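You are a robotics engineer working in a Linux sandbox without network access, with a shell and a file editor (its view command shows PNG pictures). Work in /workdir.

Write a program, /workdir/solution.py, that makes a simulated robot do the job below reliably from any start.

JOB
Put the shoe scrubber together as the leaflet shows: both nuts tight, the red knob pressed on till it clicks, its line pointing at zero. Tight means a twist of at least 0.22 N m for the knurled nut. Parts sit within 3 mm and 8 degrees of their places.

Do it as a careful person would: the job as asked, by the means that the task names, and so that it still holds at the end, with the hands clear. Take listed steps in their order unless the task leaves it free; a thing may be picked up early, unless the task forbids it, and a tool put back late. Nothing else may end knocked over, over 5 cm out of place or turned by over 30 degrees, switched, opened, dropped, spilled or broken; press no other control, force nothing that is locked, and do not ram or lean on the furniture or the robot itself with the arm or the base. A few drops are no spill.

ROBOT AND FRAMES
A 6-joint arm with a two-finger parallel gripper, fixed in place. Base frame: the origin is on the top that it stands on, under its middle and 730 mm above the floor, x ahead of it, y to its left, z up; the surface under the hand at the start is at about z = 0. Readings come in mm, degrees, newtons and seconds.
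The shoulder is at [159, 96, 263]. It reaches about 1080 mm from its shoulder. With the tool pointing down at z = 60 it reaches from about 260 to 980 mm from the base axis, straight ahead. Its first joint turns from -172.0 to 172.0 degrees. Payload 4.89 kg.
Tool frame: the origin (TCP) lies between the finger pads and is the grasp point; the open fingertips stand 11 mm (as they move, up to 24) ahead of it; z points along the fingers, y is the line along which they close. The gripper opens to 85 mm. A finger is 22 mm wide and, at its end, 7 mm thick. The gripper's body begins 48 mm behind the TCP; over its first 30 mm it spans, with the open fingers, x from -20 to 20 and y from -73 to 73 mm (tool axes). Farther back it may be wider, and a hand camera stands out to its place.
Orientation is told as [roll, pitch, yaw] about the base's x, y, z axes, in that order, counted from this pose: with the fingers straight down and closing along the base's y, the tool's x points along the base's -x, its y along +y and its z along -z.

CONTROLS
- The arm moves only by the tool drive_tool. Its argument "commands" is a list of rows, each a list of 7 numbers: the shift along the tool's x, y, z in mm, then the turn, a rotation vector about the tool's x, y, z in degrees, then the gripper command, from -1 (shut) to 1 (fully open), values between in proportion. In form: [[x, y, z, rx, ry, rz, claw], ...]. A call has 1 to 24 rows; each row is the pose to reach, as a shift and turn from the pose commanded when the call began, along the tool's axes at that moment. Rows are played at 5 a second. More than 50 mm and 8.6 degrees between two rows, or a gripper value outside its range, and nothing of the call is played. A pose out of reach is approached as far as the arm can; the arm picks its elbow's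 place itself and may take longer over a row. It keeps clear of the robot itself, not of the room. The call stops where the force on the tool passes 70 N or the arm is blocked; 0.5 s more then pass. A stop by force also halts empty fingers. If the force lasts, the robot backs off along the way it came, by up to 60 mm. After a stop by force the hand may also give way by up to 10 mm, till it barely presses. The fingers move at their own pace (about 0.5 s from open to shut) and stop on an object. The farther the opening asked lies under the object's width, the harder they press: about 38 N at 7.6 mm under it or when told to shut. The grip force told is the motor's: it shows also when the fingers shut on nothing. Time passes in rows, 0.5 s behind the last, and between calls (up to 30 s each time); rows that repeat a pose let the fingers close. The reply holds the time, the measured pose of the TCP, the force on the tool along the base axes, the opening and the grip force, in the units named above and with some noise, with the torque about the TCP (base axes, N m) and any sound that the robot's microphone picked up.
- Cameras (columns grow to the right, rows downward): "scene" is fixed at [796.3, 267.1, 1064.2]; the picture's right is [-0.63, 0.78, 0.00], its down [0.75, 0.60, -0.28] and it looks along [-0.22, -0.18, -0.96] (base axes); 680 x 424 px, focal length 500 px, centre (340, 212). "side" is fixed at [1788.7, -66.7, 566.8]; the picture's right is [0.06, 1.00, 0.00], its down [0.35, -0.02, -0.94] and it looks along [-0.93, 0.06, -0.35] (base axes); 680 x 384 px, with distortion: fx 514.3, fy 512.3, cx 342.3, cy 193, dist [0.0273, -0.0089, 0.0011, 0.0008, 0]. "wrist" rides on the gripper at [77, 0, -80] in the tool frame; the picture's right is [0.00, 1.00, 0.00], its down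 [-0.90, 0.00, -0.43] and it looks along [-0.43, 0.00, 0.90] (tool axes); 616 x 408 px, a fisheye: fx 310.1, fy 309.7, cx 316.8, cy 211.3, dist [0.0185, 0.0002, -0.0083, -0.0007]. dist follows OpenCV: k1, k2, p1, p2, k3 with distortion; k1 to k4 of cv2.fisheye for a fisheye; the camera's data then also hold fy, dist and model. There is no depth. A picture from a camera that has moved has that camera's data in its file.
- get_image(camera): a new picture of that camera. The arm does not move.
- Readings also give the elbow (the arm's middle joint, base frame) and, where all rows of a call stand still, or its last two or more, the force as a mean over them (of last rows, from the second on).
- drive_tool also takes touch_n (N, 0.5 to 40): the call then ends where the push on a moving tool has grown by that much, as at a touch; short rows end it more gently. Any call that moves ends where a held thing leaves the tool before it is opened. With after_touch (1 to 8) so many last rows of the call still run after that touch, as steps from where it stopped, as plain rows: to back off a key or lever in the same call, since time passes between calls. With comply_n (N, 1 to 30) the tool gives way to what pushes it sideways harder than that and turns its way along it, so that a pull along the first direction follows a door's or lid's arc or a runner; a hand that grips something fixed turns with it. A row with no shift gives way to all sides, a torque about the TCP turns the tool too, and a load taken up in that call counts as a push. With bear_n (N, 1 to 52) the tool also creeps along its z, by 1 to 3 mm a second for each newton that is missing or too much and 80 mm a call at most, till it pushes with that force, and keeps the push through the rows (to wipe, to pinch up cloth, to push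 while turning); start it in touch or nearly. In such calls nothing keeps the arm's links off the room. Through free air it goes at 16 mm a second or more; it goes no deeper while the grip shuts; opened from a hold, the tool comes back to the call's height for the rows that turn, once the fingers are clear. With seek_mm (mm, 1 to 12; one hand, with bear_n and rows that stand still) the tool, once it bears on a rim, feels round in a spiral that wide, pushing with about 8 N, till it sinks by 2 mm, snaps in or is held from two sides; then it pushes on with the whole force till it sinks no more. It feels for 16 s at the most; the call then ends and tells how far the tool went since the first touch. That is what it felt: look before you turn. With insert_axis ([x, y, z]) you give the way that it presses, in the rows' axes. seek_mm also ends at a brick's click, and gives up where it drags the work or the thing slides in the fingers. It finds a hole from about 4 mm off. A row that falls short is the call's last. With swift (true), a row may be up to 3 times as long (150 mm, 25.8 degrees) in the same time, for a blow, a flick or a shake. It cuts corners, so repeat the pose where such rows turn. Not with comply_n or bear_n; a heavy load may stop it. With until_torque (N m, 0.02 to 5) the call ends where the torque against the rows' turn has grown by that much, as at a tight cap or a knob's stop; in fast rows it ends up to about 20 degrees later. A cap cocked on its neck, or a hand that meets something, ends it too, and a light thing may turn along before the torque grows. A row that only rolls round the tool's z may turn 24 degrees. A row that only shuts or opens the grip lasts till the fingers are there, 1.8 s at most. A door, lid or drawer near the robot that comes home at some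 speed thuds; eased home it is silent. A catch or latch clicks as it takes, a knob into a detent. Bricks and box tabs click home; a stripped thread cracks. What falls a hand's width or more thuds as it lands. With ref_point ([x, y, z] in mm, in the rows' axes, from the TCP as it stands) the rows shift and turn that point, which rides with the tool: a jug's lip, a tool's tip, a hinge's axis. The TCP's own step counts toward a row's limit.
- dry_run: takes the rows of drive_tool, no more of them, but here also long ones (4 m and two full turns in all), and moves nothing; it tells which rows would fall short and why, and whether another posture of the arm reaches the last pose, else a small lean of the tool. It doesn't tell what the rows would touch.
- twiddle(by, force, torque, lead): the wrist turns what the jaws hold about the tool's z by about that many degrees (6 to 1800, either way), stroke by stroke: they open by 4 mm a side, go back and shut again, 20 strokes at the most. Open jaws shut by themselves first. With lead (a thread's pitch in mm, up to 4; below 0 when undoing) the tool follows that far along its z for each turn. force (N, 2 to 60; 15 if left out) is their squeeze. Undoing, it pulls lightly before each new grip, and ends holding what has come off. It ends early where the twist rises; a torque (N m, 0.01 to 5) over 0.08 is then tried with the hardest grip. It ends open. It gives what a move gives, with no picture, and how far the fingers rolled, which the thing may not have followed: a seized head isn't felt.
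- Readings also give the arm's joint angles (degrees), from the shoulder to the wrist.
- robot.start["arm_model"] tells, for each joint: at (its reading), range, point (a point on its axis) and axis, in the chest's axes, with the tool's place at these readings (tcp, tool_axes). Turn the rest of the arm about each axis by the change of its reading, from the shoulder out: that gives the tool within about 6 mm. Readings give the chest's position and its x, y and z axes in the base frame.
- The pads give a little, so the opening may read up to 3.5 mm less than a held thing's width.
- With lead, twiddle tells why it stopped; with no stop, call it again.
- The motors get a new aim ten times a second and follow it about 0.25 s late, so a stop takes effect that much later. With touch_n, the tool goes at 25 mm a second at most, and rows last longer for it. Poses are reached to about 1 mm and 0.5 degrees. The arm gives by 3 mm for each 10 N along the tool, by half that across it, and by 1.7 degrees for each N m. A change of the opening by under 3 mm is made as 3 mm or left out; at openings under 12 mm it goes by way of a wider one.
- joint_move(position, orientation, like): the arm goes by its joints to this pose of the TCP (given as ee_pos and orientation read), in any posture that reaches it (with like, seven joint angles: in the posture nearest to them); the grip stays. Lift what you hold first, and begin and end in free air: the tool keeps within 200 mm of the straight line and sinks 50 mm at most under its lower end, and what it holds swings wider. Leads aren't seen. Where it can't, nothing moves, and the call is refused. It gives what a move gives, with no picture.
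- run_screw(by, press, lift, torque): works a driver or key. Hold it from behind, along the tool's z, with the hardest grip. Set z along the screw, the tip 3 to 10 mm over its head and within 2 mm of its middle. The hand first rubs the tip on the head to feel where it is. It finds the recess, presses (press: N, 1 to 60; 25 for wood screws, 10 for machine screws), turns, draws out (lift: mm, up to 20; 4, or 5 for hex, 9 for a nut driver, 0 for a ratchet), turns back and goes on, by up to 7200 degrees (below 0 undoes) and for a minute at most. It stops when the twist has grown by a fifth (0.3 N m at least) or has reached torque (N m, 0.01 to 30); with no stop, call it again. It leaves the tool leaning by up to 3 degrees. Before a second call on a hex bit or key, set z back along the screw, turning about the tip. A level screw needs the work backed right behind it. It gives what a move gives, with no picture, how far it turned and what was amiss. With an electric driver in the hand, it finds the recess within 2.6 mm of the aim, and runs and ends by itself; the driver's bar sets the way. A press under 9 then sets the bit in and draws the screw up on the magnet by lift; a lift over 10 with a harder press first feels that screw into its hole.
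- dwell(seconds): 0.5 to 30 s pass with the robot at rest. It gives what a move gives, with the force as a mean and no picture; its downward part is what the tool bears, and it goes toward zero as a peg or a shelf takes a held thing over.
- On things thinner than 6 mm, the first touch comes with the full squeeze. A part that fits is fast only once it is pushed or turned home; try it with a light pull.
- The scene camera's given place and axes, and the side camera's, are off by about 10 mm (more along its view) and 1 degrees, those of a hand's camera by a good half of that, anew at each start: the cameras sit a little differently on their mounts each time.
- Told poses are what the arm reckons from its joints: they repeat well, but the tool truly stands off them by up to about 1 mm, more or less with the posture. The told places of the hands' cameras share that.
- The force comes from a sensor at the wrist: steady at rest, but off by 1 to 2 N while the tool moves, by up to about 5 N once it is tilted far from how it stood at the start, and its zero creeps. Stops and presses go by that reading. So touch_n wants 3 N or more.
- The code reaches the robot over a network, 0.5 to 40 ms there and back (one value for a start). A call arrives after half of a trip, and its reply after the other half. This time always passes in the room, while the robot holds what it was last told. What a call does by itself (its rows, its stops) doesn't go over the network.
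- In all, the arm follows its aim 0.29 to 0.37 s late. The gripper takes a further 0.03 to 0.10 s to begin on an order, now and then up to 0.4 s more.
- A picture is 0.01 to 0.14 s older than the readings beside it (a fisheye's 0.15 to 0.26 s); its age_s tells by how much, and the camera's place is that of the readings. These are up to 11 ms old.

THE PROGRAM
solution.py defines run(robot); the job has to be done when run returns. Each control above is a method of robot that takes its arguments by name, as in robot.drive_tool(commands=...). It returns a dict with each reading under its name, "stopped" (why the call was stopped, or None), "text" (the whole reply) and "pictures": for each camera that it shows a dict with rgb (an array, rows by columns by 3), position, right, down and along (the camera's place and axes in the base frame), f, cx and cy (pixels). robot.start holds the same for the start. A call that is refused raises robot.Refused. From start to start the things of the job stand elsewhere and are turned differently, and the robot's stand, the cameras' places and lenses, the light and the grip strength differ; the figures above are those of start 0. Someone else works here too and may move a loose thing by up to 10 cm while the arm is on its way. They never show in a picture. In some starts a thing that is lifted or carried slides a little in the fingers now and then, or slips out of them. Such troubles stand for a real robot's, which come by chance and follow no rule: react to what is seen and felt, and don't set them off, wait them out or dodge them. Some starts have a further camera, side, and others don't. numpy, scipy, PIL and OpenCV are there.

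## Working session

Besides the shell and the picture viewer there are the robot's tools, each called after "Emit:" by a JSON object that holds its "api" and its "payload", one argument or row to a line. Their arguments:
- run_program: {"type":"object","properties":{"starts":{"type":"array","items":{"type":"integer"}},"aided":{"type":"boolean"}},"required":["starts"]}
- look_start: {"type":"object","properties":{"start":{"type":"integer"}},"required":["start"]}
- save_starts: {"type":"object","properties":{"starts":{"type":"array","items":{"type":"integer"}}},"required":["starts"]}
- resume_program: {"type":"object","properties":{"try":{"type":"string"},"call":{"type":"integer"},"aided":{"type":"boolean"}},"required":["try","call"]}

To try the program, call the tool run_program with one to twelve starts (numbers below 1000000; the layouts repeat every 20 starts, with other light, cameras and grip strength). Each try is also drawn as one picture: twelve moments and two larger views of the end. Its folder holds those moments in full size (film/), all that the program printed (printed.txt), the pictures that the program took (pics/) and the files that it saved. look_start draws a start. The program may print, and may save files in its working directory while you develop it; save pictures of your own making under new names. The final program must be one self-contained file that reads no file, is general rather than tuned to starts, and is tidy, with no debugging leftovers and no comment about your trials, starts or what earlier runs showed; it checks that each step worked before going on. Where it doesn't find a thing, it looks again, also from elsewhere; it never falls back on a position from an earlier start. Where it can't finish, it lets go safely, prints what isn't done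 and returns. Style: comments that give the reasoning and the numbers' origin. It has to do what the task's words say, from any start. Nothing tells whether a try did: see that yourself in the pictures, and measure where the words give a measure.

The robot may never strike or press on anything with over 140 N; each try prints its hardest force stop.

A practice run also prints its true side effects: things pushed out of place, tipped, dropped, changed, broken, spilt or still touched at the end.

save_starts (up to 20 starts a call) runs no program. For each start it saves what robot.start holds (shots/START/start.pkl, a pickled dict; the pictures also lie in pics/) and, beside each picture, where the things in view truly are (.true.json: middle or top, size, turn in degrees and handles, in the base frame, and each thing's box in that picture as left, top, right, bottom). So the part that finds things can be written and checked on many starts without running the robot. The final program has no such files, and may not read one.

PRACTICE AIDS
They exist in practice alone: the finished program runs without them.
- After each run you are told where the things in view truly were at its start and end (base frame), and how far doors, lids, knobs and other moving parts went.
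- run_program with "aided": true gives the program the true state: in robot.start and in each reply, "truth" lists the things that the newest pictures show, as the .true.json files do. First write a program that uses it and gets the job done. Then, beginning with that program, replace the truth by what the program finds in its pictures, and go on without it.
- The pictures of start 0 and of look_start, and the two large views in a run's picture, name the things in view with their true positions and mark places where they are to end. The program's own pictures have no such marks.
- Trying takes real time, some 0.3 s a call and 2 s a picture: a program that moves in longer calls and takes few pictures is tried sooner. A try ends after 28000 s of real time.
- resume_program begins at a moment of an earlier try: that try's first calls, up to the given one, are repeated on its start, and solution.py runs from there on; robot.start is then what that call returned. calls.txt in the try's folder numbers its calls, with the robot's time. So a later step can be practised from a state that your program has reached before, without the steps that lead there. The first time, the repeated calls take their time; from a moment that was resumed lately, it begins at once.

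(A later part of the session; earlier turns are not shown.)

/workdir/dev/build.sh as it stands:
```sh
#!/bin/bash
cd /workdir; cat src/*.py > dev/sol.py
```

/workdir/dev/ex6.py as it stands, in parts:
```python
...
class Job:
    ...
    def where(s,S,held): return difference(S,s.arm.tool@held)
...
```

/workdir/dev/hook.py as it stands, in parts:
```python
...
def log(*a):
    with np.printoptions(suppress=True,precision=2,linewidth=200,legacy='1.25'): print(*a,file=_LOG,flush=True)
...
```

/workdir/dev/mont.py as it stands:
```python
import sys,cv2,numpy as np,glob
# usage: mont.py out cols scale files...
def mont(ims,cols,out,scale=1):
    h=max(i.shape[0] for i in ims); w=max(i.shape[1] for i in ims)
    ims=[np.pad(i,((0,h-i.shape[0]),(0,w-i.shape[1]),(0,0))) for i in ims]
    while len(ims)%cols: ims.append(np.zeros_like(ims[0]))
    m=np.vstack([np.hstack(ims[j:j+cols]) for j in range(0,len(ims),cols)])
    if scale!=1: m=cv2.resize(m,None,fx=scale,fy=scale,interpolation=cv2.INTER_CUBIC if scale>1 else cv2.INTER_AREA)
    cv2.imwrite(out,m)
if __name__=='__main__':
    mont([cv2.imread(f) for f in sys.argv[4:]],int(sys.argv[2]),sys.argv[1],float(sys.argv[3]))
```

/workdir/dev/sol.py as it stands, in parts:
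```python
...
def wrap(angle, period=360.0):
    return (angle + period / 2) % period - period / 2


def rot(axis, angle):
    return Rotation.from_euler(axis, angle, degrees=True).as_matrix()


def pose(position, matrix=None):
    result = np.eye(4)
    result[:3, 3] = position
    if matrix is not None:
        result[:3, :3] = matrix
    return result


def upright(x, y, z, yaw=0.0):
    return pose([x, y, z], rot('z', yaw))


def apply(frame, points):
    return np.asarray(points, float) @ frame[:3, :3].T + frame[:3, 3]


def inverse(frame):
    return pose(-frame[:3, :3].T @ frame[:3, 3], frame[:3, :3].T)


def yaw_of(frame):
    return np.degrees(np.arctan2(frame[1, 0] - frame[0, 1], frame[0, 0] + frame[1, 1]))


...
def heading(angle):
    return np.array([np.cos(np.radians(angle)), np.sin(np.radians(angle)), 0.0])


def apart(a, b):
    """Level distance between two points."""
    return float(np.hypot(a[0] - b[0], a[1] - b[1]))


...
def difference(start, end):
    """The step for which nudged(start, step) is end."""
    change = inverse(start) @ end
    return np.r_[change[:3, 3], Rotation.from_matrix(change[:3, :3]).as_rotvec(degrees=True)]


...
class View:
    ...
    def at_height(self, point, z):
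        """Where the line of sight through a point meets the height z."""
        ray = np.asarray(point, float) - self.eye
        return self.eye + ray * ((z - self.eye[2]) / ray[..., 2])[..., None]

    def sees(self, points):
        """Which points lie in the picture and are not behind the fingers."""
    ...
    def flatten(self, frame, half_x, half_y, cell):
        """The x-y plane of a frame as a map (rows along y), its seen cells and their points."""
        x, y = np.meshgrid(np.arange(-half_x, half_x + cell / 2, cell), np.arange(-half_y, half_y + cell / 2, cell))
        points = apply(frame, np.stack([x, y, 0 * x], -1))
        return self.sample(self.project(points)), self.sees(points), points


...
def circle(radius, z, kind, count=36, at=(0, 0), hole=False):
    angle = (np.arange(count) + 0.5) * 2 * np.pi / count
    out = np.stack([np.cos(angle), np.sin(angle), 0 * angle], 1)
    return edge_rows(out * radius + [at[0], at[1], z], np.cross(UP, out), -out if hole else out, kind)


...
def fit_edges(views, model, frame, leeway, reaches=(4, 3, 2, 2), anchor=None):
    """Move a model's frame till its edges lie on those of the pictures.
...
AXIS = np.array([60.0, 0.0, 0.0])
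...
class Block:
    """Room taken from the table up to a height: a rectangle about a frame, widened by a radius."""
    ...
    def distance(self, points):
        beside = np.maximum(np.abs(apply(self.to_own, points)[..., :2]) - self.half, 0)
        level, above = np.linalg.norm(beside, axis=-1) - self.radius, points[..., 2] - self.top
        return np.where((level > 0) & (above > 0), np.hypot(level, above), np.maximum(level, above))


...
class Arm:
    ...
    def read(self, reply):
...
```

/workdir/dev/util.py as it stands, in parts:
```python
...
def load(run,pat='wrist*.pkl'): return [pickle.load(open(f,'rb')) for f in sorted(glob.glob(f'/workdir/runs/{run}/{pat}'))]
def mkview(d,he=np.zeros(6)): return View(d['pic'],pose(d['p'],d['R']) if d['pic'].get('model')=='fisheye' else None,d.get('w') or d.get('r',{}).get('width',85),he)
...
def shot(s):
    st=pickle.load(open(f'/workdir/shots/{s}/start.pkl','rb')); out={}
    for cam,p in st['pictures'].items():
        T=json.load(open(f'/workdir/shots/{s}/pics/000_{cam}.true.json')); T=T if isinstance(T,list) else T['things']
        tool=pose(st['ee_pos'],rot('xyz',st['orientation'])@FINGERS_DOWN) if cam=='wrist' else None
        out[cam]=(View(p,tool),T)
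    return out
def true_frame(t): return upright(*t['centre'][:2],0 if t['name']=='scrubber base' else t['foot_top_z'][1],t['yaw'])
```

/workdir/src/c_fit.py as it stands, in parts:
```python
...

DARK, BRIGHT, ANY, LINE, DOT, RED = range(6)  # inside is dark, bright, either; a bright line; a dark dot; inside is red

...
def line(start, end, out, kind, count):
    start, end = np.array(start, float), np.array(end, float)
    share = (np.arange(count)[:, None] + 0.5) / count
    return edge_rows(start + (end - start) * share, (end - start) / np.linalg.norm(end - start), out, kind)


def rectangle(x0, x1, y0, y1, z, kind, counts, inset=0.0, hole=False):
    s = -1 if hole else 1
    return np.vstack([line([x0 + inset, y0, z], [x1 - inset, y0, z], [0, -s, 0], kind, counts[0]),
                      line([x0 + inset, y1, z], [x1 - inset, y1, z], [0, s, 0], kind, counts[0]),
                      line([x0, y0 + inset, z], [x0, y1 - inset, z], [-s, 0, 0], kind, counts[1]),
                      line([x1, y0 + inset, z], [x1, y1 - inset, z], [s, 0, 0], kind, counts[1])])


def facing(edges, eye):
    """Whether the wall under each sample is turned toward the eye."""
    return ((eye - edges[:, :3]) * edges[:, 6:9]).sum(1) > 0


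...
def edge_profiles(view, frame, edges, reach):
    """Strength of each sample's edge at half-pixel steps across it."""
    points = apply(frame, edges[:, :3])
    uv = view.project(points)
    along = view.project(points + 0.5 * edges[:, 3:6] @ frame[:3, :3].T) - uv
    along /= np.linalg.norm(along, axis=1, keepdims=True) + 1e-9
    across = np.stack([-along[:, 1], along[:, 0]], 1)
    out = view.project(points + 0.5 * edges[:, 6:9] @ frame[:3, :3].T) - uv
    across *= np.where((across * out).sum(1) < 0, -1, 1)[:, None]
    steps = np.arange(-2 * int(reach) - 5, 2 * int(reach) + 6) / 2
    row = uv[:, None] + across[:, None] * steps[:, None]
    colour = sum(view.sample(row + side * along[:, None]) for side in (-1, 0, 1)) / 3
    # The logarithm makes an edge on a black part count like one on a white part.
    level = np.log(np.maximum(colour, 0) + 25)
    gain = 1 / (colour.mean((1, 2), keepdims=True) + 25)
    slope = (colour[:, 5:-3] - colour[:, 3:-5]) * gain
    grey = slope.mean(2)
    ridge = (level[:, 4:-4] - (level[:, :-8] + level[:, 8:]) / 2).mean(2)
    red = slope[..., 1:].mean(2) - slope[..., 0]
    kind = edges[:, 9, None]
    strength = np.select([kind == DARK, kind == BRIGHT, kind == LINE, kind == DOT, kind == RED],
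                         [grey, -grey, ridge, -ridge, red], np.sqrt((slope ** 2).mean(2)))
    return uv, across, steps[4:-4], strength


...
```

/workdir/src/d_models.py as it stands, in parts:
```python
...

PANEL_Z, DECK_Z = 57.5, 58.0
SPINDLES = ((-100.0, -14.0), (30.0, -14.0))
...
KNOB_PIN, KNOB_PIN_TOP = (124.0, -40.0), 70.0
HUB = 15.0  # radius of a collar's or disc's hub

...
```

```bash
cd /workdir; cat > src/e_find.py <<'E'


# ------------------------------------------------------------------ finding things by their colours

def ramp(value, low, high):
    return np.clip((value - low) / (high - low), 0, 1)


def tints(rgb):
    """How much each pixel is of each colour. Ratios of the channels do not change with the light.

    As (log red/green, log green/blue): blue is (-0.45, -0.6), teal (-0.45, -0.07), yellow (0.2, 1.2),
    orange (0.6, 0.85), red (0.9, 0), the wood (0.2, 0.3). Colour casts shift these by about 0.05.
    """
    level = np.log(np.maximum(rgb, 0) + 8)
    u, v = level[..., 0] - level[..., 1], level[..., 1] - level[..., 2]
    return {'blue': ramp(-v, 0.2, 0.38) * ramp(-u, 0.05, 0.2),
            'teal': ramp(-u, 0.13, 0.27) * ramp(v, -0.3, -0.18),
            'yellow': ramp(v, 0.5, 0.8) * ramp(u, 0.46, 0.36),
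            'orange': ramp(u, 0.35, 0.48) * ramp(v, 0.25, 0.45),
            'red': ramp(u, 0.33, 0.55) * ramp(v, 0.36, 0.24),
            'grey': ramp(np.hypot(u, v), 0.26, 0.14),
            'cool': -u - v,
            'light': level.mean(-1)}


class Chart:
    """A view's colours, laid out on level planes around a point."""

    def __init__(self, view, centre, reach, cell=2.5):
        self.view, self.centre, self.reach, self.cell = view, centre, reach, cell
        self.planes = {}

    def plane(self, z):
        if z not in self.planes:
            rgb, seen, points = self.view.flatten(upright(*self.centre[:2], z), self.reach, self.reach, self.cell)
            self.planes[z] = tints(rgb), seen.astype(np.float32), points
        return self.planes[z]

    def mean(self, tint, z, kernel, power=1, needed=0.8):
        """Mean of a tint under a kernel, for each place of it; NaN where too little is seen."""
        colours, seen, _ = self.plane(z)
        kernel = kernel.astype(np.float32) / kernel.sum()
        total, share = (cv2.filter2D(layer, -1, kernel, borderType=cv2.BORDER_CONSTANT)
                        for layer in (colours[tint] ** power * seen, seen))
        return total / np.where(share > needed, share, np.nan)

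    def offsets(self, reach):
        steps = np.arange(-int(reach / self.cell), int(reach / self.cell) + 1) * self.cell
        return np.meshgrid(steps, steps)

    def ring(self, tint, z, inner, outer, power=1):
        radius = np.hypot(*self.offsets(outer))
        return self.mean(tint, z, (radius >= inner) & (radius <= outer), power, 0.5 if inner > 15 else 0.8)

    def unevenness(self, z, inner, outer):
        return np.sqrt(np.maximum(self.ring('light', z, inner, outer, 2) - self.ring('light', z, inner, outer) ** 2, 0))

    def peaks(self, score, z, least):
        """(score, point) of the local bests, best first."""
        score = np.nan_to_num(score).astype(np.float32)
        best = (score >= cv2.dilate(score, np.ones((int(50 / self.cell) | 1,) * 2))) & (score > least)
        return sorted(zip(score[best].tolist(), self.plane(z)[2][best]), key=lambda peak: -peak[0])


# Each score is a product of conditions, and near 1 where the part stands.

def coloured_disc_score(tint):
    def score(chart):
        return (chart.ring(tint, 26, 9, 19) * ramp(chart.ring(tint, 14, 25, 38), 0.1, 1)
                * (1 - chart.ring(tint, 8, 47, 56)))
    return score


def white_disc_score(chart):
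    """A bright core with a dark hole, among grey bristles."""
    core = chart.ring('light', 24, 10, 18)
    return (np.tanh((core - chart.ring('light', 14, 27, 38) - chart.unevenness(14, 27, 38) / 2).clip(0) / 0.2)
            * np.tanh((core - chart.ring('light', 30, 0, 5)).clip(0) / 0.25)
            * chart.ring('grey', 24, 0, 20) * ramp(chart.ring('grey', 14, 25, 36), 0.2, 0.7)
            * ramp(chart.unevenness(24, 10, 18), 0.45, 0.15))


def collar_score(chart):
    """A dark patch, as dark toward its rim as within, on an even ground."""
    ground = chart.ring('light', 2, 30, 37) - chart.unevenness(2, 30, 37) / 2
    patch = np.maximum(chart.ring('light', 6, 17, 23), chart.ring('light', 14, 0, 14))
    return (np.tanh((ground - patch).clip(0) / 0.25) * chart.ring('grey', 10, 0, 21)
            * ramp(chart.ring('red', 24, 0, 14), 0.08, 0.01) * ramp(chart.unevenness(10, 8, 21), 0.45, 0.2))


def nut_score(chart):
    """A red cap on a dark body."""
    body = chart.ring('light', 22, 11, 15.5)
    return (ramp(chart.ring('red', 24, 0, 6), 0.05, 1) * ramp(chart.ring('red', 24, 11.5, 16), 0.5, 0)
            * np.tanh((chart.ring('light', 2, 27, 34) - body).clip(0) / 0.3))


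def knob_score(chart):
    return ramp(chart.ring('red', 22, 0, 14), 0.4, 0.95) * ramp(chart.ring('red', 12, 24, 32), 0.5, 0)


def cup_score(chart):
    return ramp(chart.ring('orange', 48, 0, 20), 0.3, 1) * (1 - chart.ring('orange', 48, 26, 34))
E
bash dev/build.sh; cat > dev/evalfind.py <<'E'
from util import *
SC={'blue brush disc':coloured_disc_score('blue'),'yellow brush disc':coloured_disc_score('yellow'),'white brush disc':white_disc_score,'seal collar':collar_score,'knurled nut':nut_score,'speed knob':knob_score,'soap cup':cup_score}
from collections import defaultdict
cam=sys.argv[1]; TP=defaultdict(list); FP=defaultdict(list)
for s in range(40):
    S=shot(s); v,T=S[cam]; AT={(t['name'],tuple(t['centre'])):t for _,TT in S.values() for t in TT}.values()
    B=true_frame([t for t in AT if t['name']=='scrubber base'][0])
    c=Chart(v,B[:3,3],650) if cam=='scene' else Chart(v,v.eye,300)
    for n,f in SC.items():
        P=c.peaks(f(c),25,0.05); P=[(sc,p) for sc,p in P if Block(B,200,0,(160,85)).distance(p)>10 and 170<apart(p,AXIS)<1050]
        for t in T:
            if t['name']==n and (cam=='scene' or apart(t['centre'],v.eye)<250 and v.sees(apply(true_frame(t),circle(30,0,0)[:,:3])).all()):
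                m=[sc for sc,p in P if apart(p,t['centre'])<(38 if cam=='scene' else 18)]; TP[n].append((round(max(m+[0]),2),s))
        for sc,p in P:
            if all(apart(p,t['centre'])>(38 if cam=='scene' else 18) for t in AT if t['name']==n):
                near=min(AT,key=lambda t:apart(p,t['centre'])); FP[n].append((round(sc,2),s,near['name'][:8],int(apart(p,near['centre']))))
for n in SC: print(n,len(TP[n]),'med',np.median([t[0] for t in TP[n]]),'\n  low',sorted(TP[n])[:9],'\n  FP',len(FP[n]),sorted(FP[n])[::-1][:6])
E
cd dev; time python3 evalfind.py wrist; time python3 evalfind.py scene
```

```text
blue brush disc 11 med 1.0 
  low [(0.98, 12), (0.99, 18), (0.99, 20), (1.0, 3), (1.0, 4), (1.0, 8), (1.0, 23), (1.0, 26), (1.0, 30)] 
  FP 3 [(0.19, 36, 'blue bru', 25), (0.1, 6, 'shoe scr', 457), (0.06, 27, 'dark bru', 14)]
yellow brush disc 14 med 1.0 
  low [(0.99, 4), (0.99, 30), (0.99, 38), (1.0, 4), (1.0, 5), (1.0, 10), (1.0, 10), (1.0, 12), (1.0, 12)] 
  FP 7 [(0.83, 33, 'yellow b', 20), (0.33, 14, 'yellow b', 18), (0.19, 33, 'yellow b', 46), (0.17, 34, 'yellow b', 20), (0.15, 9, 'yellow b', 30), (0.06, 19, 'yellow b', 40)]
white brush disc 11 med 0.98 
  low [(0.94, 29), (0.96, 3), (0.97, 8), (0.97, 26), (0.97, 31), (0.98, 12), (0.98, 22), (0.99, 20), (0.99, 36)] 
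  FP 131 [(0.79, 24, 'pink t-s', 157), (0.65, 0, 'pink t-s', 171), (0.64, 16, 'pink t-s', 176), (0.64, 11, 'shoe scr', 29), (0.63, 16, 'pink t-s', 140), (0.63, 1, 'splash g', 203)]
seal collar 21 med 0.97 
  low [(0.19, 17), (0.24, 19), (0.44, 21), (0.55, 13), (0.59, 21), (0.66, 13), (0.68, 25), (0.92, 25), (0.95, 18)] 
  FP 439 [(0.81, 25, 'white br', 301), (0.79, 11, 'shoe scr', 106), (0.77, 34, 'white br', 271), (0.77, 21, 'shoe scr', 75), (0.73, 11, 'shoe scr', 111), (0.7, 36, 'shoe scr', 68)]
knurled nut 15 med 0.84 
  low [(0.64, 18), (0.69, 21), (0.7, 25), (0.73, 20), (0.8, 36), (0.81, 31), (0.82, 20), (0.84, 8), (0.87, 26)] 
  FP 56 [(0.68, 36, 'shoe scr', 168), (0.68, 16, 'shoe scr', 87), (0.63, 8, 'soap cup', 15), (0.54, 25, 'soap cup', 10), (0.54, 18, 'shoe scr', 170), (0.48, 17, 'white br', 140)]
speed knob 7 med 0.95 
  low [(0.91, 8), (0.93, 20), (0.94, 15), (0.95, 32), (0.96, 23), (0.97, 26), (0.98, 31)] 
  FP 116 [(0.23, 33, 'knurled ', 23), (0.23, 8, 'knurled ', 20), (0.23, 8, 'knurled ', 18), (0.23, 8, 'knurled ', 17), (0.23, 8, 'knurled ', 17), (0.23, 8, 'knurled ', 16)]
soap cup 8 med 0.725 
  low [(0.5, 20), (0.52, 25), (0.54, 8), (0.71, 18), (0.74, 26), (0.84, 31), (0.87, 3), (0.97, 23)] 
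  FP 1 [(0.24, 21, 'soap cup', 26)]
blue brush disc 80 med 1.0 
  low [(0, 3), (0, 3), (0, 15), (0.13, 36), (0.52, 12), (0.58, 17), (0.87, 29), (0.9, 9), (0.93, 2)] 
  FP 4 [(1.0, 15, 'blue bru', 42), (1.0, 3, 'blue bru', 40), (1.0, 3, 'blue bru', 39), (0.38, 7, 'splash g', 550)]
yellow brush disc 80 med 0.99 
  low [(0, 3), (0, 10), (0.51, 9), (0.76, 38), (0.84, 17), (0.86, 13), (0.92, 33), (0.92, 33), (0.93, 7)] 
  FP 1 [(0.99, 3, 'yellow b', 38)]
white brush disc 80 med 0.99 
  low [(0, 3), (0, 13), (0, 15), (0, 18), (0.42, 35), (0.72, 30), (0.83, 29), (0.84, 23), (0.92, 36)] 
  FP 850 [(1.0, 15, 'white br', 39), (1.0, 3, 'white br', 40), (0.83, 16, 'shoe scr', 167), (0.83, 9, 'shoe scr', 211), (0.8, 18, 'shoe scr', 200), (0.76, 33, 'splash g', 299)]
seal collar 80 med 0.96 
  low [(0, 3), (0, 3), (0.51, 29), (0.61, 29), (0.66, 23), (0.7, 18), (0.75, 23), (0.77, 39), (0.83, 18)] 
  FP 2588 [(1.0, 33, 'scrubber', 231), (1.0, 14, 'yellow b', 269), (0.96, 3, 'seal col', 39), (0.96, 1, 'shoe scr', 379), (0.94, 20, 'blue bru', 237), (0.94, 8, 'blue bru', 463)]
knurled nut 80 med 0.825 
  low [(0, 3), (0, 29), (0, 29), (0.53, 13), (0.64, 8), (0.65, 9), (0.67, 13), (0.68, 18), (0.69, 28)] 
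  FP 284 [(0.74, 3, 'dark par', 21), (0.53, 21, 'soap cup', 9), (0.53, 16, 'soap cup', 21), (0.51, 22, 'white br', 153), (0.46, 32, 'white br', 172), (0.44, 38, 'soap cup', 12)]
speed knob 40 med 0.94 
  low [(0, 3), (0.76, 29), (0.79, 32), (0.8, 13), (0.83, 11), (0.85, 39), (0.88, 25), (0.89, 4), (0.89, 19)] 
  FP 319 [(0.86, 3, 'speed kn', 38), (0.45, 34, 'soap cup', 15), (0.27, 30, 'knurled ', 16), (0.27, 30, 'knurled ', 15), (0.27, 30, 'knurled ', 13), (0.27, 30, 'knurled ', 12)]
soap cup 40 med 0.69 
  low [(0, 9), (0, 14), (0, 18), (0, 33), (0.28, 34), (0.28, 37), (0.31, 7), (0.33, 5), (0.39, 38)] 
  FP 0 []
real	0m30.524s
user	0m29.840s
sys	0m0.139s

real	0m44.588s
user	0m43.290s
sys	0m0.880s
```

```bash
cd /workdir; python3 - <<'E'
import sys; sys.path.insert(0,'dev')
from util import *
he=np.array([3.84,-2.37,-0.94,-0.02,-0.22,0.57]); D=load('014_start0'); G=upright(716,-254,114,138)
ims=[]
for d,F in ((D[2],G),(D[3],G),(D[4],None)):
    v=mkview(d,he)
    if F is None: F=G.copy(); F[2,3]+=v.tool[2,3]-D[3]['p'][2]+47
    m,seen,P=v.flatten(F,125,20,0.2); ims.append(np.clip(m[...,::-1],0,255).astype(np.uint8))
    m,seen,P=v.flatten(F@upright(30,0,0),10,8,1); c=m.mean(1)+8; print('u',np.log(c[:,0]/c[:,1]),'\nv',np.log(c[:,1]/c[:,2]),'\nL',c.mean(1).round())
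D=load('010_start12'); he=np.array([3.29,9.32,-0.52,0.23,-0.08,0.42]); G=upright(384,-213,114,-93)
for d in (D[7],D[8],D[10]):
    v=mkview(d,he); m,seen,P=v.flatten(G,125,20,0.2); ims.append(np.clip(m[...,::-1],0,255).astype(np.uint8))
    m,seen,P=v.flatten(G,10,8,1); c=m.mean(1)+8; print('u',np.log(c[:,0]/c[:,1]),'\nv',np.log(c[:,1]/c[:,2]),'\nL',c.mean(1).round())
mont(ims,1,'tmp/m.png')
E
```

```text
u [ 0.01  0.02  0.02  0.02  0.01 -0.05 -0.11 -0.15 -0.17 -0.14 -0.05  0.01  0.04  0.04  0.04  0.03  0.04] 
v [-0.02 -0.03 -0.03 -0.02 -0.03 -0.07 -0.09 -0.11 -0.12 -0.1  -0.06 -0.03 -0.01 -0.02 -0.01 -0.   -0.01] 
L [72. 71. 72. 76. 66. 55. 71. 83. 82. 78. 69. 58. 47. 46. 46. 47. 49.]
u [ 0.01  0.01  0.01  0.01  0.02 -0.02 -0.11 -0.15 -0.17 -0.14 -0.05  0.02  0.02  0.03  0.03  0.03  0.03] 
v [-0.02 -0.02 -0.02 -0.02 -0.02 -0.05 -0.09 -0.11 -0.12 -0.11 -0.07 -0.02  0.01  0.   -0.   -0.01  0.  ] 
L [79. 77. 76. 84. 82. 57. 73. 88. 91. 87. 71. 52. 48. 50. 51. 52. 52.]
u [ 0.07  0.08  0.07  0.07  0.07  0.07 -0.05 -0.16 -0.16 -0.14  0.01  0.08  0.07  0.08  0.08  0.08  0.08] 
v [ 0.03  0.02  0.03  0.03  0.02  0.03 -0.05 -0.11 -0.11 -0.09 -0.02  0.04  0.03  0.03  0.03  0.03  0.03] 
L [ 99. 119. 119. 119. 118.  77.  63.  91.  93.  79.  52.  70. 101. 109. 110. 104.  85.]
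u [ 0.02  0.03  0.02  0.02  0.02 -0.   -0.05 -0.1  -0.13 -0.13 -0.1  -0.05 -0.01  0.02  0.03  0.03  0.04] 
v [-0.02 -0.02 -0.02 -0.02 -0.02 -0.04 -0.07 -0.1  -0.12 -0.11 -0.1  -0.07 -0.02 -0.   -0.01 -0.    0.  ] 
L [105. 104. 101.  99.  98.  98. 106. 117. 121. 116. 104.  93.  87.  84.  81.  85.  93.]
u [-0.06 -0.05 -0.05 -0.06 -0.05 -0.07 -0.11 -0.14 -0.15 -0.13 -0.06  0.03  0.04  0.03  0.04  0.05  0.1 ] 
v [-0.08 -0.08 -0.07 -0.07 -0.07 -0.07 -0.1  -0.11 -0.11 -0.1  -0.06 -0.02 -0.01 -0.01 -0.02  0.01  0.08] 
L [ 79.  80.  86.  88.  89.  90.  99. 112. 114. 105.  79.  65.  62.  55.  51.  66.  79.]
u [-0.08 -0.07 -0.07 -0.07 -0.08 -0.09 -0.08 -0.04  0.03  0.13  0.2   0.24  0.26  0.26  0.25  0.25  0.25] 
v [-0.02 -0.01 -0.01 -0.01 -0.02 -0.03 -0.03 -0.02  0.03  0.11  0.19  0.25  0.28  0.28  0.28  0.28  0.28] 
L [ 94.  94.  94.  95. 100. 109. 116. 117. 117. 124. 133. 139. 143. 146. 148. 149. 149.]
```

View /workdir/tmp/m.png

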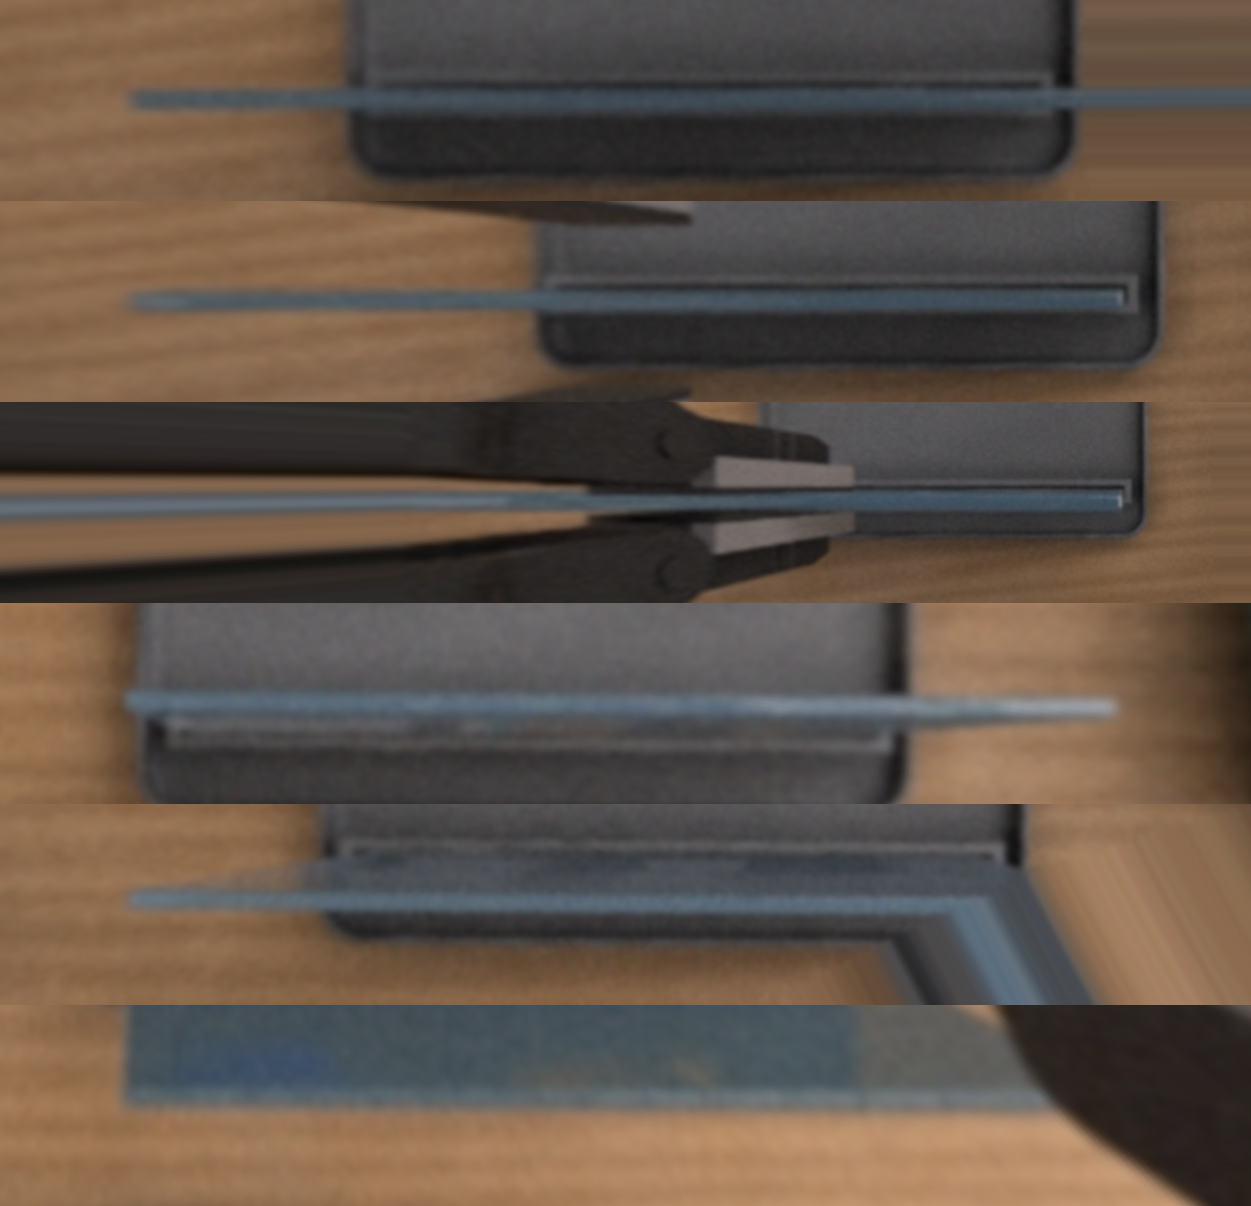

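```bash
cd /workdir; grep -n "w [0-9]\.[0-9] \|w 4[01]\.[0-9] [1-9]\|w 3[89]" runs/014_start0/log.txt | cut -c1-150 | sed -n '1,2p;$p'; python3 - <<'E'
import sys; sys.path.insert(0,'dev')
from util import *
best={}
for s in range(40):
    S=shot(s); L=[t for _,T in S.values() for t in T if 'leaflet' in t['name']]
    if not L: L=[t for _,T in shot((s+20)%40).values() for t in T if 'leaflet' in t['name']]
    if not L: continue
    t=L[0]; F=upright(*t['centre'],t['yaw'])@pose([0,0,0],rot('x',54))
    for cam,(v,_) in S.items():
        if cam=='side': continue
        m,seen,P=v.flatten(F@upright(0,40,0),210,85,1.0)
        q=seen.mean()*(1+.3*(cam=='wrist'))*(np.median(m)>70)
        if q>best.get(s%20,(0,))[0]: best[s%20]=(q,np.clip(m[::-1,:,::-1]*200/np.percentile(m,80),0,255).astype(np.uint8))
ims=[]
for k in sorted(best):
    im=best[k][1].copy(); cv2.putText(im,str(k),(2,16),0,.6,(0,0,255),2); ims.append(im)
print(sorted(best)); mont(ims,4,'tmp/m.png')
E
```

```text
39:  #25 drive 4  t 685.8 [701.1, -240.9, 113.5] [0.0, 0.0, -41.9] F [0.04, -0.28, 0.87] Tz 0.0 w 4.0 34.6 j6 10.1  
40:  #26 drive 8  t 688.1 [701.3, -240.7, 163.0] [0.0, 0.0, -41.9] F [-0.01, -0.04, -1.42] Tz -0.02 w 4.0 33.8 j6 10.1  
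127:  #86 drive 13 {'touch_n': 6} t 780.5 [590.2, 194.4, 108.3] [0.3, -0.1, -126.6] F [0.3, -0.1, 1.0] Tz 0.0 w 41.6 37.6 j6 133.2 STOP stopped in row
[0, 1, 2, 4, 5, 6, 7, 8, 9, 10, 11, 12, 13, 16, 17, 18, 19]
```

View /workdir/tmp/m.png

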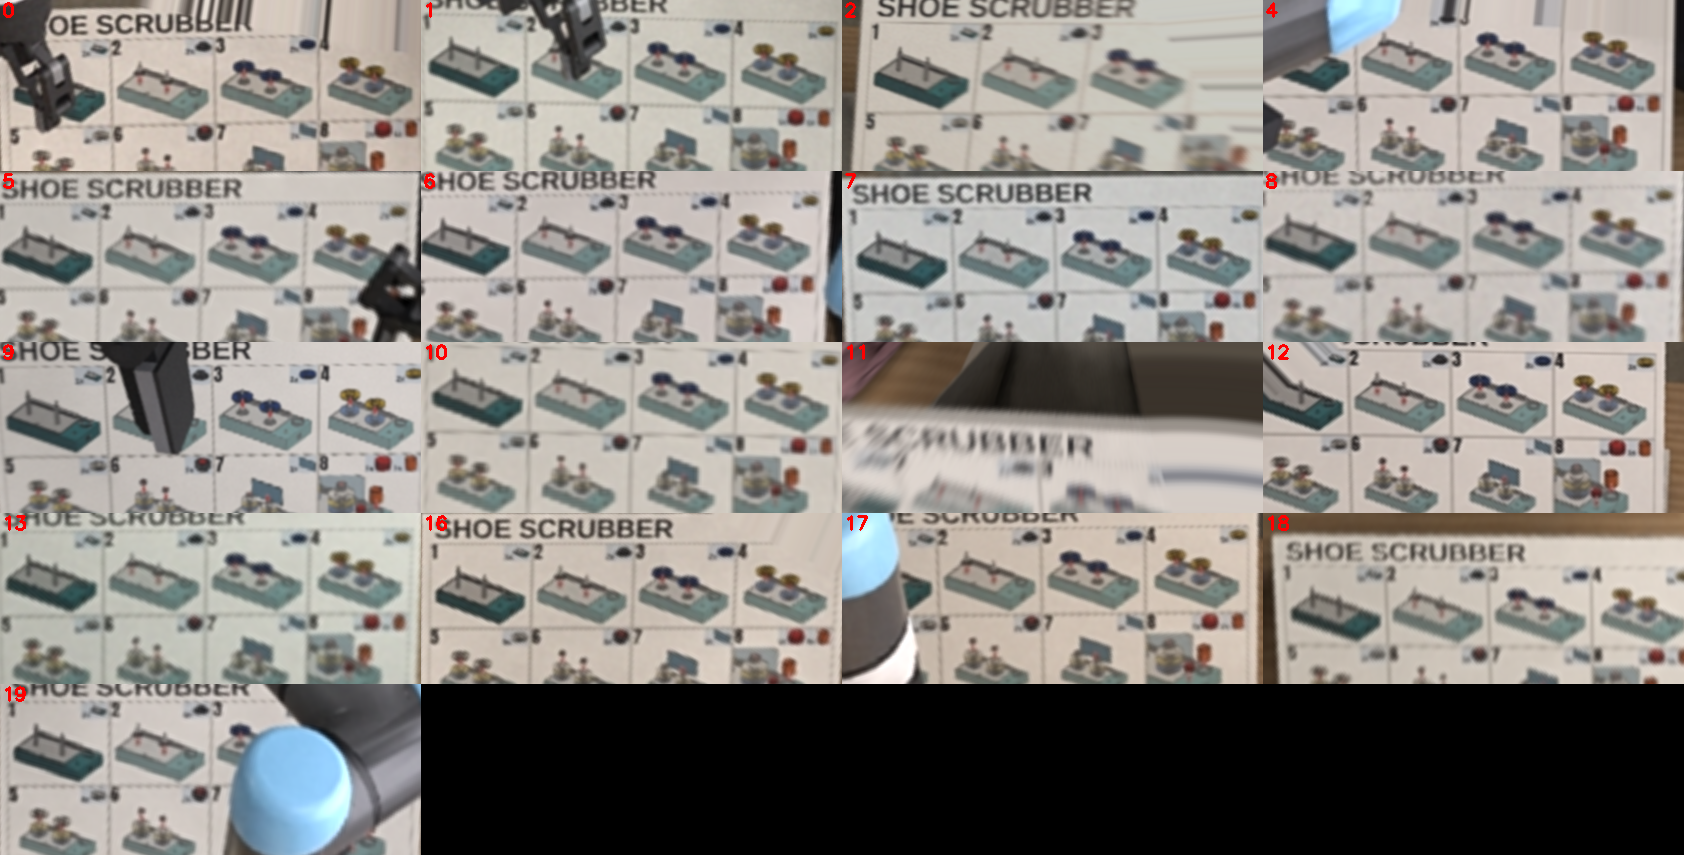

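```bash
cd /workdir
python3 - <<'E'
s=open('src/c_fit.py').read()
s=s.replace("DARK, BRIGHT, ANY, LINE, DOT, RED = range(6)  # inside is dark, bright, either; a bright line; a dark dot; inside is red","# Inside is darker, brighter, redder, bluer or just different; a bright line; a dark dot.\nDARK, BRIGHT, REDDER, BLUER, ANY, LINE, DOT = range(7)")
s=s.replace("""    strength = np.select([kind == DARK, kind == BRIGHT, kind == LINE, kind == DOT, kind == RED],
                         [grey, -grey, ridge, -ridge, red], np.sqrt((slope ** 2).mean(2)))""","""    strength = np.select([kind == DARK, kind == BRIGHT, kind == REDDER, kind == BLUER, kind == LINE, kind == DOT],
                         [grey, -grey, red, slope[..., 0] - slope[..., 2], ridge, -ridge], np.sqrt((slope ** 2).mean(2)))""")
open('src/c_fit.py','w').write(s)
s=open('src/d_models.py').read()
s=s.replace(', RED,',', REDDER,')
s+='''

def guard_edges(eye):
    """The guard's top runs along its x. A side that is turned to the eye shows the face below instead."""
    top = rectangle(-GUARD_HALF, GUARD_HALF, -1.9, 1.9, 0, BLUER, (30, 4), 0.8)
    ends = [line([x, 0, -8], [x, 0, -85], [np.sign(x), 0, 0], BLUER, 8) for x in (-GUARD_HALF, GUARD_HALF)]
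    steep = abs(eye[1]) < 0.25 * eye[2]
    return top[steep | ~facing(top, eye)] if abs(eye[1]) < 20 else np.vstack([top[steep | ~facing(top, eye)], *ends])
'''
s=s.replace("HUB = 15.0","GUARD_HALF, GUARD_HEIGHT = 99.5, 110.0\nHUB = 15.0")
open('src/d_models.py','w').write(s)
s=open('src/e_find.py').read()
s=s.replace("            'cool': -u - v,\n","            'cool': np.clip(-u - v, 0, 0.3),\n")
s+='''

def best_turned(chart, score_at, yaws, z):
    """(score, frame) of the best place and yaw for a thing that is not round."""
    best = (0.0, None)
    for yaw in yaws:
        score = np.nan_to_num(score_at(yaw))
        cell = np.unravel_index(score.argmax(), score.shape)
        if score[cell] > best[0]:
            best = (float(score[cell]), upright(*chart.plane(z)[2][cell], yaw))
    return best


def turned_offsets(chart, reach, yaw):
    x, y = chart.offsets(reach)
    cos, sin, _ = heading(yaw)
    return x * cos + y * sin, y * cos - x * sin


def search_base(view, centre, reach):
    """A teal panel and a teal rim around a deck that is not teal."""
    chart = Chart(view, centre, reach, 5.0)
    colours, seen, _ = chart.plane(PANEL_Z)

    def score_at(yaw):
        x, y = turned_offsets(chart, 230, yaw)
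        beyond = np.maximum(np.abs(x) - 160, np.abs(y) - 85)
        zones = ((0.6, (beyond < -3) & (x > 84)), (0.4, (beyond < 0) & (beyond > -9) & (x < 84)),
                 (-0.8, (beyond < -16) & (x < 68)), (-0.4, (beyond > 15) & (beyond < 40)))
        kernel = sum(weight * zone / zone.sum() for weight, zone in zones).astype(np.float32)
        return cv2.filter2D(colours['teal'] * seen, -1, kernel, borderType=cv2.BORDER_CONSTANT)

    score, frame = best_turned(chart, score_at, range(0, 360, 4), PANEL_Z)
    return score, frame if frame is None else upright(*frame[:2, 3], 0, yaw_of(frame))


def search_guard(charts, allowed, z):
    """A long pale blue line at the height z, bluer than what lies just beyond it, in each chart."""
    def score_at(yaw):
        x, y = turned_offsets(charts[0], 105, yaw)
        scores = []
        for chart in charts:
            points = chart.plane(z)[2]
            thirds = []
            for middle in (-65, 0, 65):
                edge, left, right = (chart.mean('cool', z, (np.abs(x - middle) < 33) & (np.abs(y - side) < 2), needed=0.4)
                                     for side in (0, 7, -7))
                beyond = np.where((points - chart.view.eye) @ heading(yaw + 90) > 0, left, right)
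                thirds.append(np.tanh((edge - beyond).clip(0) / 0.08))
            foreign = sum(chart.mean(tint, z, (np.abs(x) < 100) & (np.abs(y) < 5), needed=0.4) for tint in ('blue',))
            scores.append(np.prod(thirds, 0) * ramp(foreign, 0.3, 0.1))
        return np.min(scores, 0) * allowed

    return best_turned(charts[0], score_at, range(0, 180, 2), z)
'''
open('src/e_find.py','w').write(s)
E
bash dev/build.sh; cat > dev/evalbase.py <<'E'
from util import *
for s in range(40):
    S=shot(s); AT={(t['name'],tuple(t['centre'])):t for _,TT in S.values() for t in TT}.values()
    B=true_frame([t for t in AT if t['name']=='scrubber base'][0]); o=[]
    for cam in('scene','wrist'):
        v=S[cam][0]; t0=time.time()
        sc,F=search_base(v,v.at_height(v.eye+v.frame[:3,2],0),700 if cam=='scene' else 500)
        o.append(f'{cam} {sc:.2f} '+('-' if F is None else f'{apart(F[:3,3],B[:3,3]):.0f} {wrap(yaw_of(F)-yaw_of(B)):.0f}'))
    print(s,*o,end=' | ' if s%2==0 else '\n')
print(time.time()-t0)
E
cd dev; python3 evalbase.py
```

```text
0 scene 0.66 13 1 wrist 0.42 12 1 | 1 scene 0.72 8 -2 wrist 0.68 4 -2
2 scene 0.58 12 3 wrist 0.31 246 -173 | 3 scene 0.75 36 0 wrist 0.34 90 -92
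4 scene 0.67 16 2 wrist 0.54 7 -2 | 5 scene 0.70 10 -1 wrist 0.48 11 -1
6 scene 0.70 22 2 wrist 0.39 55 174 | 7 scene 0.78 11 0 wrist 0.33 54 -180
8 scene 0.64 4 2 wrist 0.43 76 82 | 9 scene 0.48 120 -96 wrist 0.53 5 0
10 scene 0.71 7 1 wrist 0.60 10 1 | 11 scene 0.69 13 -2 wrist 0.61 13 -2
12 scene 0.72 22 1 wrist 0.30 6 1 | 13 scene 0.52 429 -130 wrist 0.65 6 -2
14 scene 0.70 14 0 wrist 0.65 6 0 | 15 scene 0.70 26 1 wrist 0.49 16 -3
16 scene 0.55 26 -2 wrist 0.51 7 2 | 17 scene 0.67 3 -0 wrist 0.22 208 -180
18 scene 0.53 240 -180 wrist 0.63 6 -0 | 19 scene 0.72 6 2 wrist 0.66 6 2
20 scene 0.77 5 1 wrist 0.65 4 1 | 21 scene 0.72 6 -2 wrist 0.61 6 -2
22 scene 0.70 19 -1 wrist 0.58 6 -1 | 23 scene 0.75 15 0 wrist 0.34 230 108
24 scene 0.58 7 -2 wrist 0.58 13 -2 | 25 scene 0.71 15 -1 wrist 0.67 15 -1
26 scene 0.66 17 2 wrist 0.61 7 2 | 27 scene 0.77 13 0 wrist 0.51 3 0
28 scene 0.60 10 2 wrist 0.53 3 2 | 29 scene 0.59 235 172 wrist 0.46 9 0
30 scene 0.73 14 1 wrist 0.59 14 1 | 31 scene 0.69 25 -2 wrist 0.52 22 -14
32 scene 0.70 8 -3 wrist 0.52 27 -3 | 33 scene 0.64 24 2 wrist 0.61 10 2
34 scene 0.67 8 0 wrist 0.16 330 172 | 35 scene 0.73 25 1 wrist 0.61 29 -3
36 scene 0.60 2 -2 wrist 0.34 13 2 | 37 scene 0.74 17 -0 wrist 0.28 50 -0
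38 scene 0.68 8 -0 wrist 0.38 36 72 | 39 scene 0.73 6 2 wrist 0.68 7 -2
0.22765612602233887
```

```bash
cd /workdir; python3 - <<'E'
s=open('src/e_find.py').read()
s=s.replace("ramp(-u, 0.13, 0.27) * ramp(v, -0.3, -0.18)","ramp(-u, 0.13, 0.27) * ramp(v - 0.4 * u, -0.04, 0.03)")
open('src/e_find.py','w').write(s)
E
bash dev/build.sh; cd dev; cat > evalguard.py <<'E'
from util import *
def rep(tag,views,G,B,centre,reach,cell):
    ch=[Chart(v,centre,reach,cell) for v in views]; P=ch[0].plane(114)[2]
    ok=(Block(B,200,0,(160,85)).distance(P)>25)
    t0=time.time(); sc,F=search_guard(ch,ok,114)
    print(tag,f'{sc:.2f}','-' if F is None else difference(G,upright(*F[:3,3],yaw_of(G)+wrap(yaw_of(F)-yaw_of(G),180)))[[0,1,5]].round(),f'{time.time()-t0:.1f}s',end=' | ')
    return F
D=load('010_start12'); he=np.array([3.29,9.32,-0.52,0.23,-0.08,0.42]); G=upright(384,-213,114,-93); B=upright(234,-498,0,171)
for idx in([7],[8],[10],[7,8],[7,10],[8,10]):
    V=[mkview(D[i],he) for i in idx]; F=rep(idx,V,G,B,[300,-200],260,2.5)
    f=fit_edges(V,guard_edges,F,[5,5,3,.01,.01,3],(5,4,3,2)); print(f.at,f.yaw,f.share)
for s in range(0,40,2):
    S=shot(s); AT={(t['name'],tuple(t['centre'])):t for _,TT in S.values() for t in TT}.values()
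    B=true_frame([t for t in AT if t['name']=='scrubber base'][0]); G=true_frame([t for t in AT if 'guard' in t['name']][0])
    rep(s,[S['scene'][0]],G,B,B[:3,3],600,3.5); print(end='\n' if s%4 else '')
E
python3 evalguard.py
```

```text
[7] 0.99 [ 153. -101.   85.] 3.8s | [ 274.12 -361.88  114.74] 170.71954140971977 0.6486486486486487
[8] 0.96 [165. -93.  83.] 4.0s | [ 283.72 -374.13  113.96] 170.39513276112598 0.5
[10] 0.99 [147. -99.  83.] 3.9s | [ 275.87 -356.93  114.99] 170.74979436851297 0.6756756756756757
[7, 8] 0.87 [-16.   0.   1.] 7.7s | [ 384.63 -200.59  112.19] 87.40241013050665 0.7318840579710145
[7, 10] 0.91 [ 150. -104.   83.] 7.9s | [ 271.93 -357.45  114.04] 170.90692391161167 0.3108108108108108
[8, 10] 0.57 [-20.  -3.  -1.] 7.7s | [ 384.73 -197.11  112.23] 87.39805950630458 0.68
0 0.97 [ 15. -21.   0.] 13.1s | 2 0.96 [  6. -21.   1.] 13.5s | 
4 0.97 [-13.   7.   0.] 14.7s | 6 0.99 [ 23. -22.   1.] 15.4s | 
8 0.99 [ 0.  2. -1.] 15.7s | 10 0.85 [-205. -175.   22.] 15.5s | 
12 0.89 [-215. -513.   11.] 17.9s | 14 0.98 [ 51. -12.  -1.] 16.4s | 
16 0.97 [-1. 21. -1.] 16.0s | 18 0.86 [ 411. -436.   51.] 15.7s | 
20 0.99 [12. -0.  0.] 15.7s | 22 0.85 [  3. -10.   1.] 15.9s | 
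24 0.96 [19. -9. -2.] 15.8s | 26 0.94 [-26.  -5.  -1.] 15.2s | 
28 0.98 [15.  5. -1.] 13.7s | 30 0.98 [-26.  19.  -2.] 12.9s | 
32 1.00 [-152.   16.  -29.] 12.5s | 34 0.99 [13.  6. -1.] 12.4s | 
36 0.94 [-2. -8.  0.] 13.6s | 38 0.89 [-13.   4.  -1.] 15.1s | 
```

```bash
cd /workdir; python3 - <<'E'
s=open('src/e_find.py').read()
s=s[:s.index('def best_turned')]
s+='''def search_base(view, centre, reach):
    """(score, frame) of the base: a teal panel and a teal rim around a deck that is not teal."""
    chart = Chart(view, centre, reach, 5.0)
    colours, seen, points = chart.plane(PANEL_Z)
    east, north = chart.offsets(230)
    best = (0.0, upright(*centre[:2], 0))
    for yaw in range(0, 360, 4):
        cos, sin, _ = heading(yaw)
        x, y = east * cos + north * sin, north * cos - east * sin
        beyond = np.maximum(np.abs(x) - BASE_HALF[0], np.abs(y) - BASE_HALF[1])
        zones = ((0.6, (beyond < -3) & (x > 84)), (0.4, (beyond < 0) & (beyond > -9) & (x < 84)),
                 (-0.8, (beyond < -16) & (x < 68)), (-0.4, (beyond > 15) & (beyond < 40)))
        kernel = sum(weight * zone / zone.sum() for weight, zone in zones).astype(np.float32)
        score = cv2.filter2D(colours['teal'] * seen, -1, kernel, borderType=cv2.BORDER_CONSTANT)
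        cell = np.unravel_index(score.argmax(), score.shape)
        if score[cell] > best[0]:
            best = (float(score[cell]), upright(*points[cell][:2], 0, yaw))
    return best


def search_guard(charts, z):
    """(score, frame) of the guard's top: a line as long as it, bluer in each chart than what lies just beyond."""
    first = charts[0]
    east, north = first.offsets(first.reach)
    layers = []
    for chart in charts:
        colours, seen, _ = chart.plane(z)
        foreign = cv2.dilate(cv2.blur(np.maximum(colours['teal'], colours['blue']), (3, 3)), np.ones((7, 7)))
        layers.append(np.dstack([colours['cool'], seen, foreign]))
    along = np.arange(-50, 51) * first.cell
    kernel = (np.abs(along) < GUARD_HALF) * first.cell / (2 * GUARD_HALF)
    kernel -= (np.abs(along) > GUARD_HALF + 3) * kernel.max()
    best = (0.0, upright(*first.centre[:2], z))
    for yaw in np.arange(0, 180, 1.0):
        frame = upright(*first.centre[:2], z, yaw)
        cos, sin, _ = heading(yaw)
        where = [((offset + first.reach) / first.cell).astype(np.float32)
                 for offset in (east * cos - north * sin, east * sin + north * cos)]
        contrasts = []
        for chart, layer in zip(charts, layers):
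            cool, seen, foreign = cv2.split(cv2.remap(layer, *where, cv2.INTER_LINEAR))
            far_side = north > apply(inverse(frame), chart.view.eye)[1]
            beyond = np.where(far_side, np.roll(cool, -3, 0), np.roll(cool, 3, 0))
            contrasts.append(np.where(seen > 0.99, np.tanh((cool - beyond).clip(0) / 0.08) * ramp(foreign, 0.9, 0.6), 0.4))
        score = cv2.filter2D(np.min(contrasts, 0), -1, kernel[None], borderType=cv2.BORDER_CONSTANT)
        cell = np.unravel_index(score.argmax(), score.shape)
        if score[cell] > best[0]:
            best = (float(score[cell]), frame @ upright(east[cell], north[cell], 0))
    return best
'''
open('src/e_find.py','w').write(s)
s=open('src/d_models.py').read()
s=s.replace("PANEL_Z, DECK_Z = 57.5, 58.0","BASE_HALF, PANEL_Z, DECK_Z = (160.0, 85.0), 57.5, 58.0")
open('src/d_models.py','w').write(s)
E
bash dev/build.sh; cd dev; cat > evalguard.py <<'E'
from util import *
def rep(tag,views,G,centre,reach,cell):
    ch=[Chart(v,centre,reach,cell) for v in views]
    t0=time.time(); sc,F=search_guard(ch,114)
    print(tag,f'{sc:.2f}','-' if F is None else difference(G,upright(*F[:3,3],yaw_of(G)+wrap(yaw_of(F)-yaw_of(G),180)))[[0,1,5]].round(),f'{time.time()-t0:.1f}s',end=' | ')
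    return F
D=load('010_start12'); he=np.array([3.29,9.32,-0.52,0.23,-0.08,0.42]); G=upright(384,-213,114,-93); B=upright(234,-498,0,171)
for idx in([7],[8],[10],[7,8],[7,10],[8,10],[0,1]):
    V=[mkview(D[i],he) for i in idx]; F=rep(idx,V,G,[300,-200] if idx[0] else [234,-498],260,2.5)
    f=fit_edges(V,guard_edges,F,[5,5,3,.01,.01,3],(5,4,3,2)); print(f.at,f.yaw,f.share)
E
python3 evalguard.py
```

```text
[7] 0.90 [-3.  1.  1.] 0.4s | [ 384.16 -212.28  112.86] 87.43533632845875 0.8382352941176471
[8] 0.79 [-0.  1.  1.] 0.3s | [ 383.76 -213.01  113.8 ] 87.44858469282015 0.859375
[10] 0.73 [-1. -2.  0.] 0.4s | [ 382.76 -211.75  114.61] 87.31388803198557 0.9782608695652174
[7, 8] 0.82 [-3.  1.  1.] 0.6s | [ 384.03 -212.26  112.73] 87.4869033285882 0.8333333333333334
[7, 10] 0.68 [-1. -2.  0.] 0.6s | [ 384.07 -212.07  112.3 ] 87.39048830008323 0.8421052631578947
[8, 10] 0.67 [ 1. -2.  0.] 0.6s | [ 384.01 -211.85  112.38] 87.41599527381264 0.8468468468468469
[0, 1] 0.40 [ 72.  -7. -82.] 0.6s | [ 373.47 -285.03  114.  ] 5.0 0.0
```

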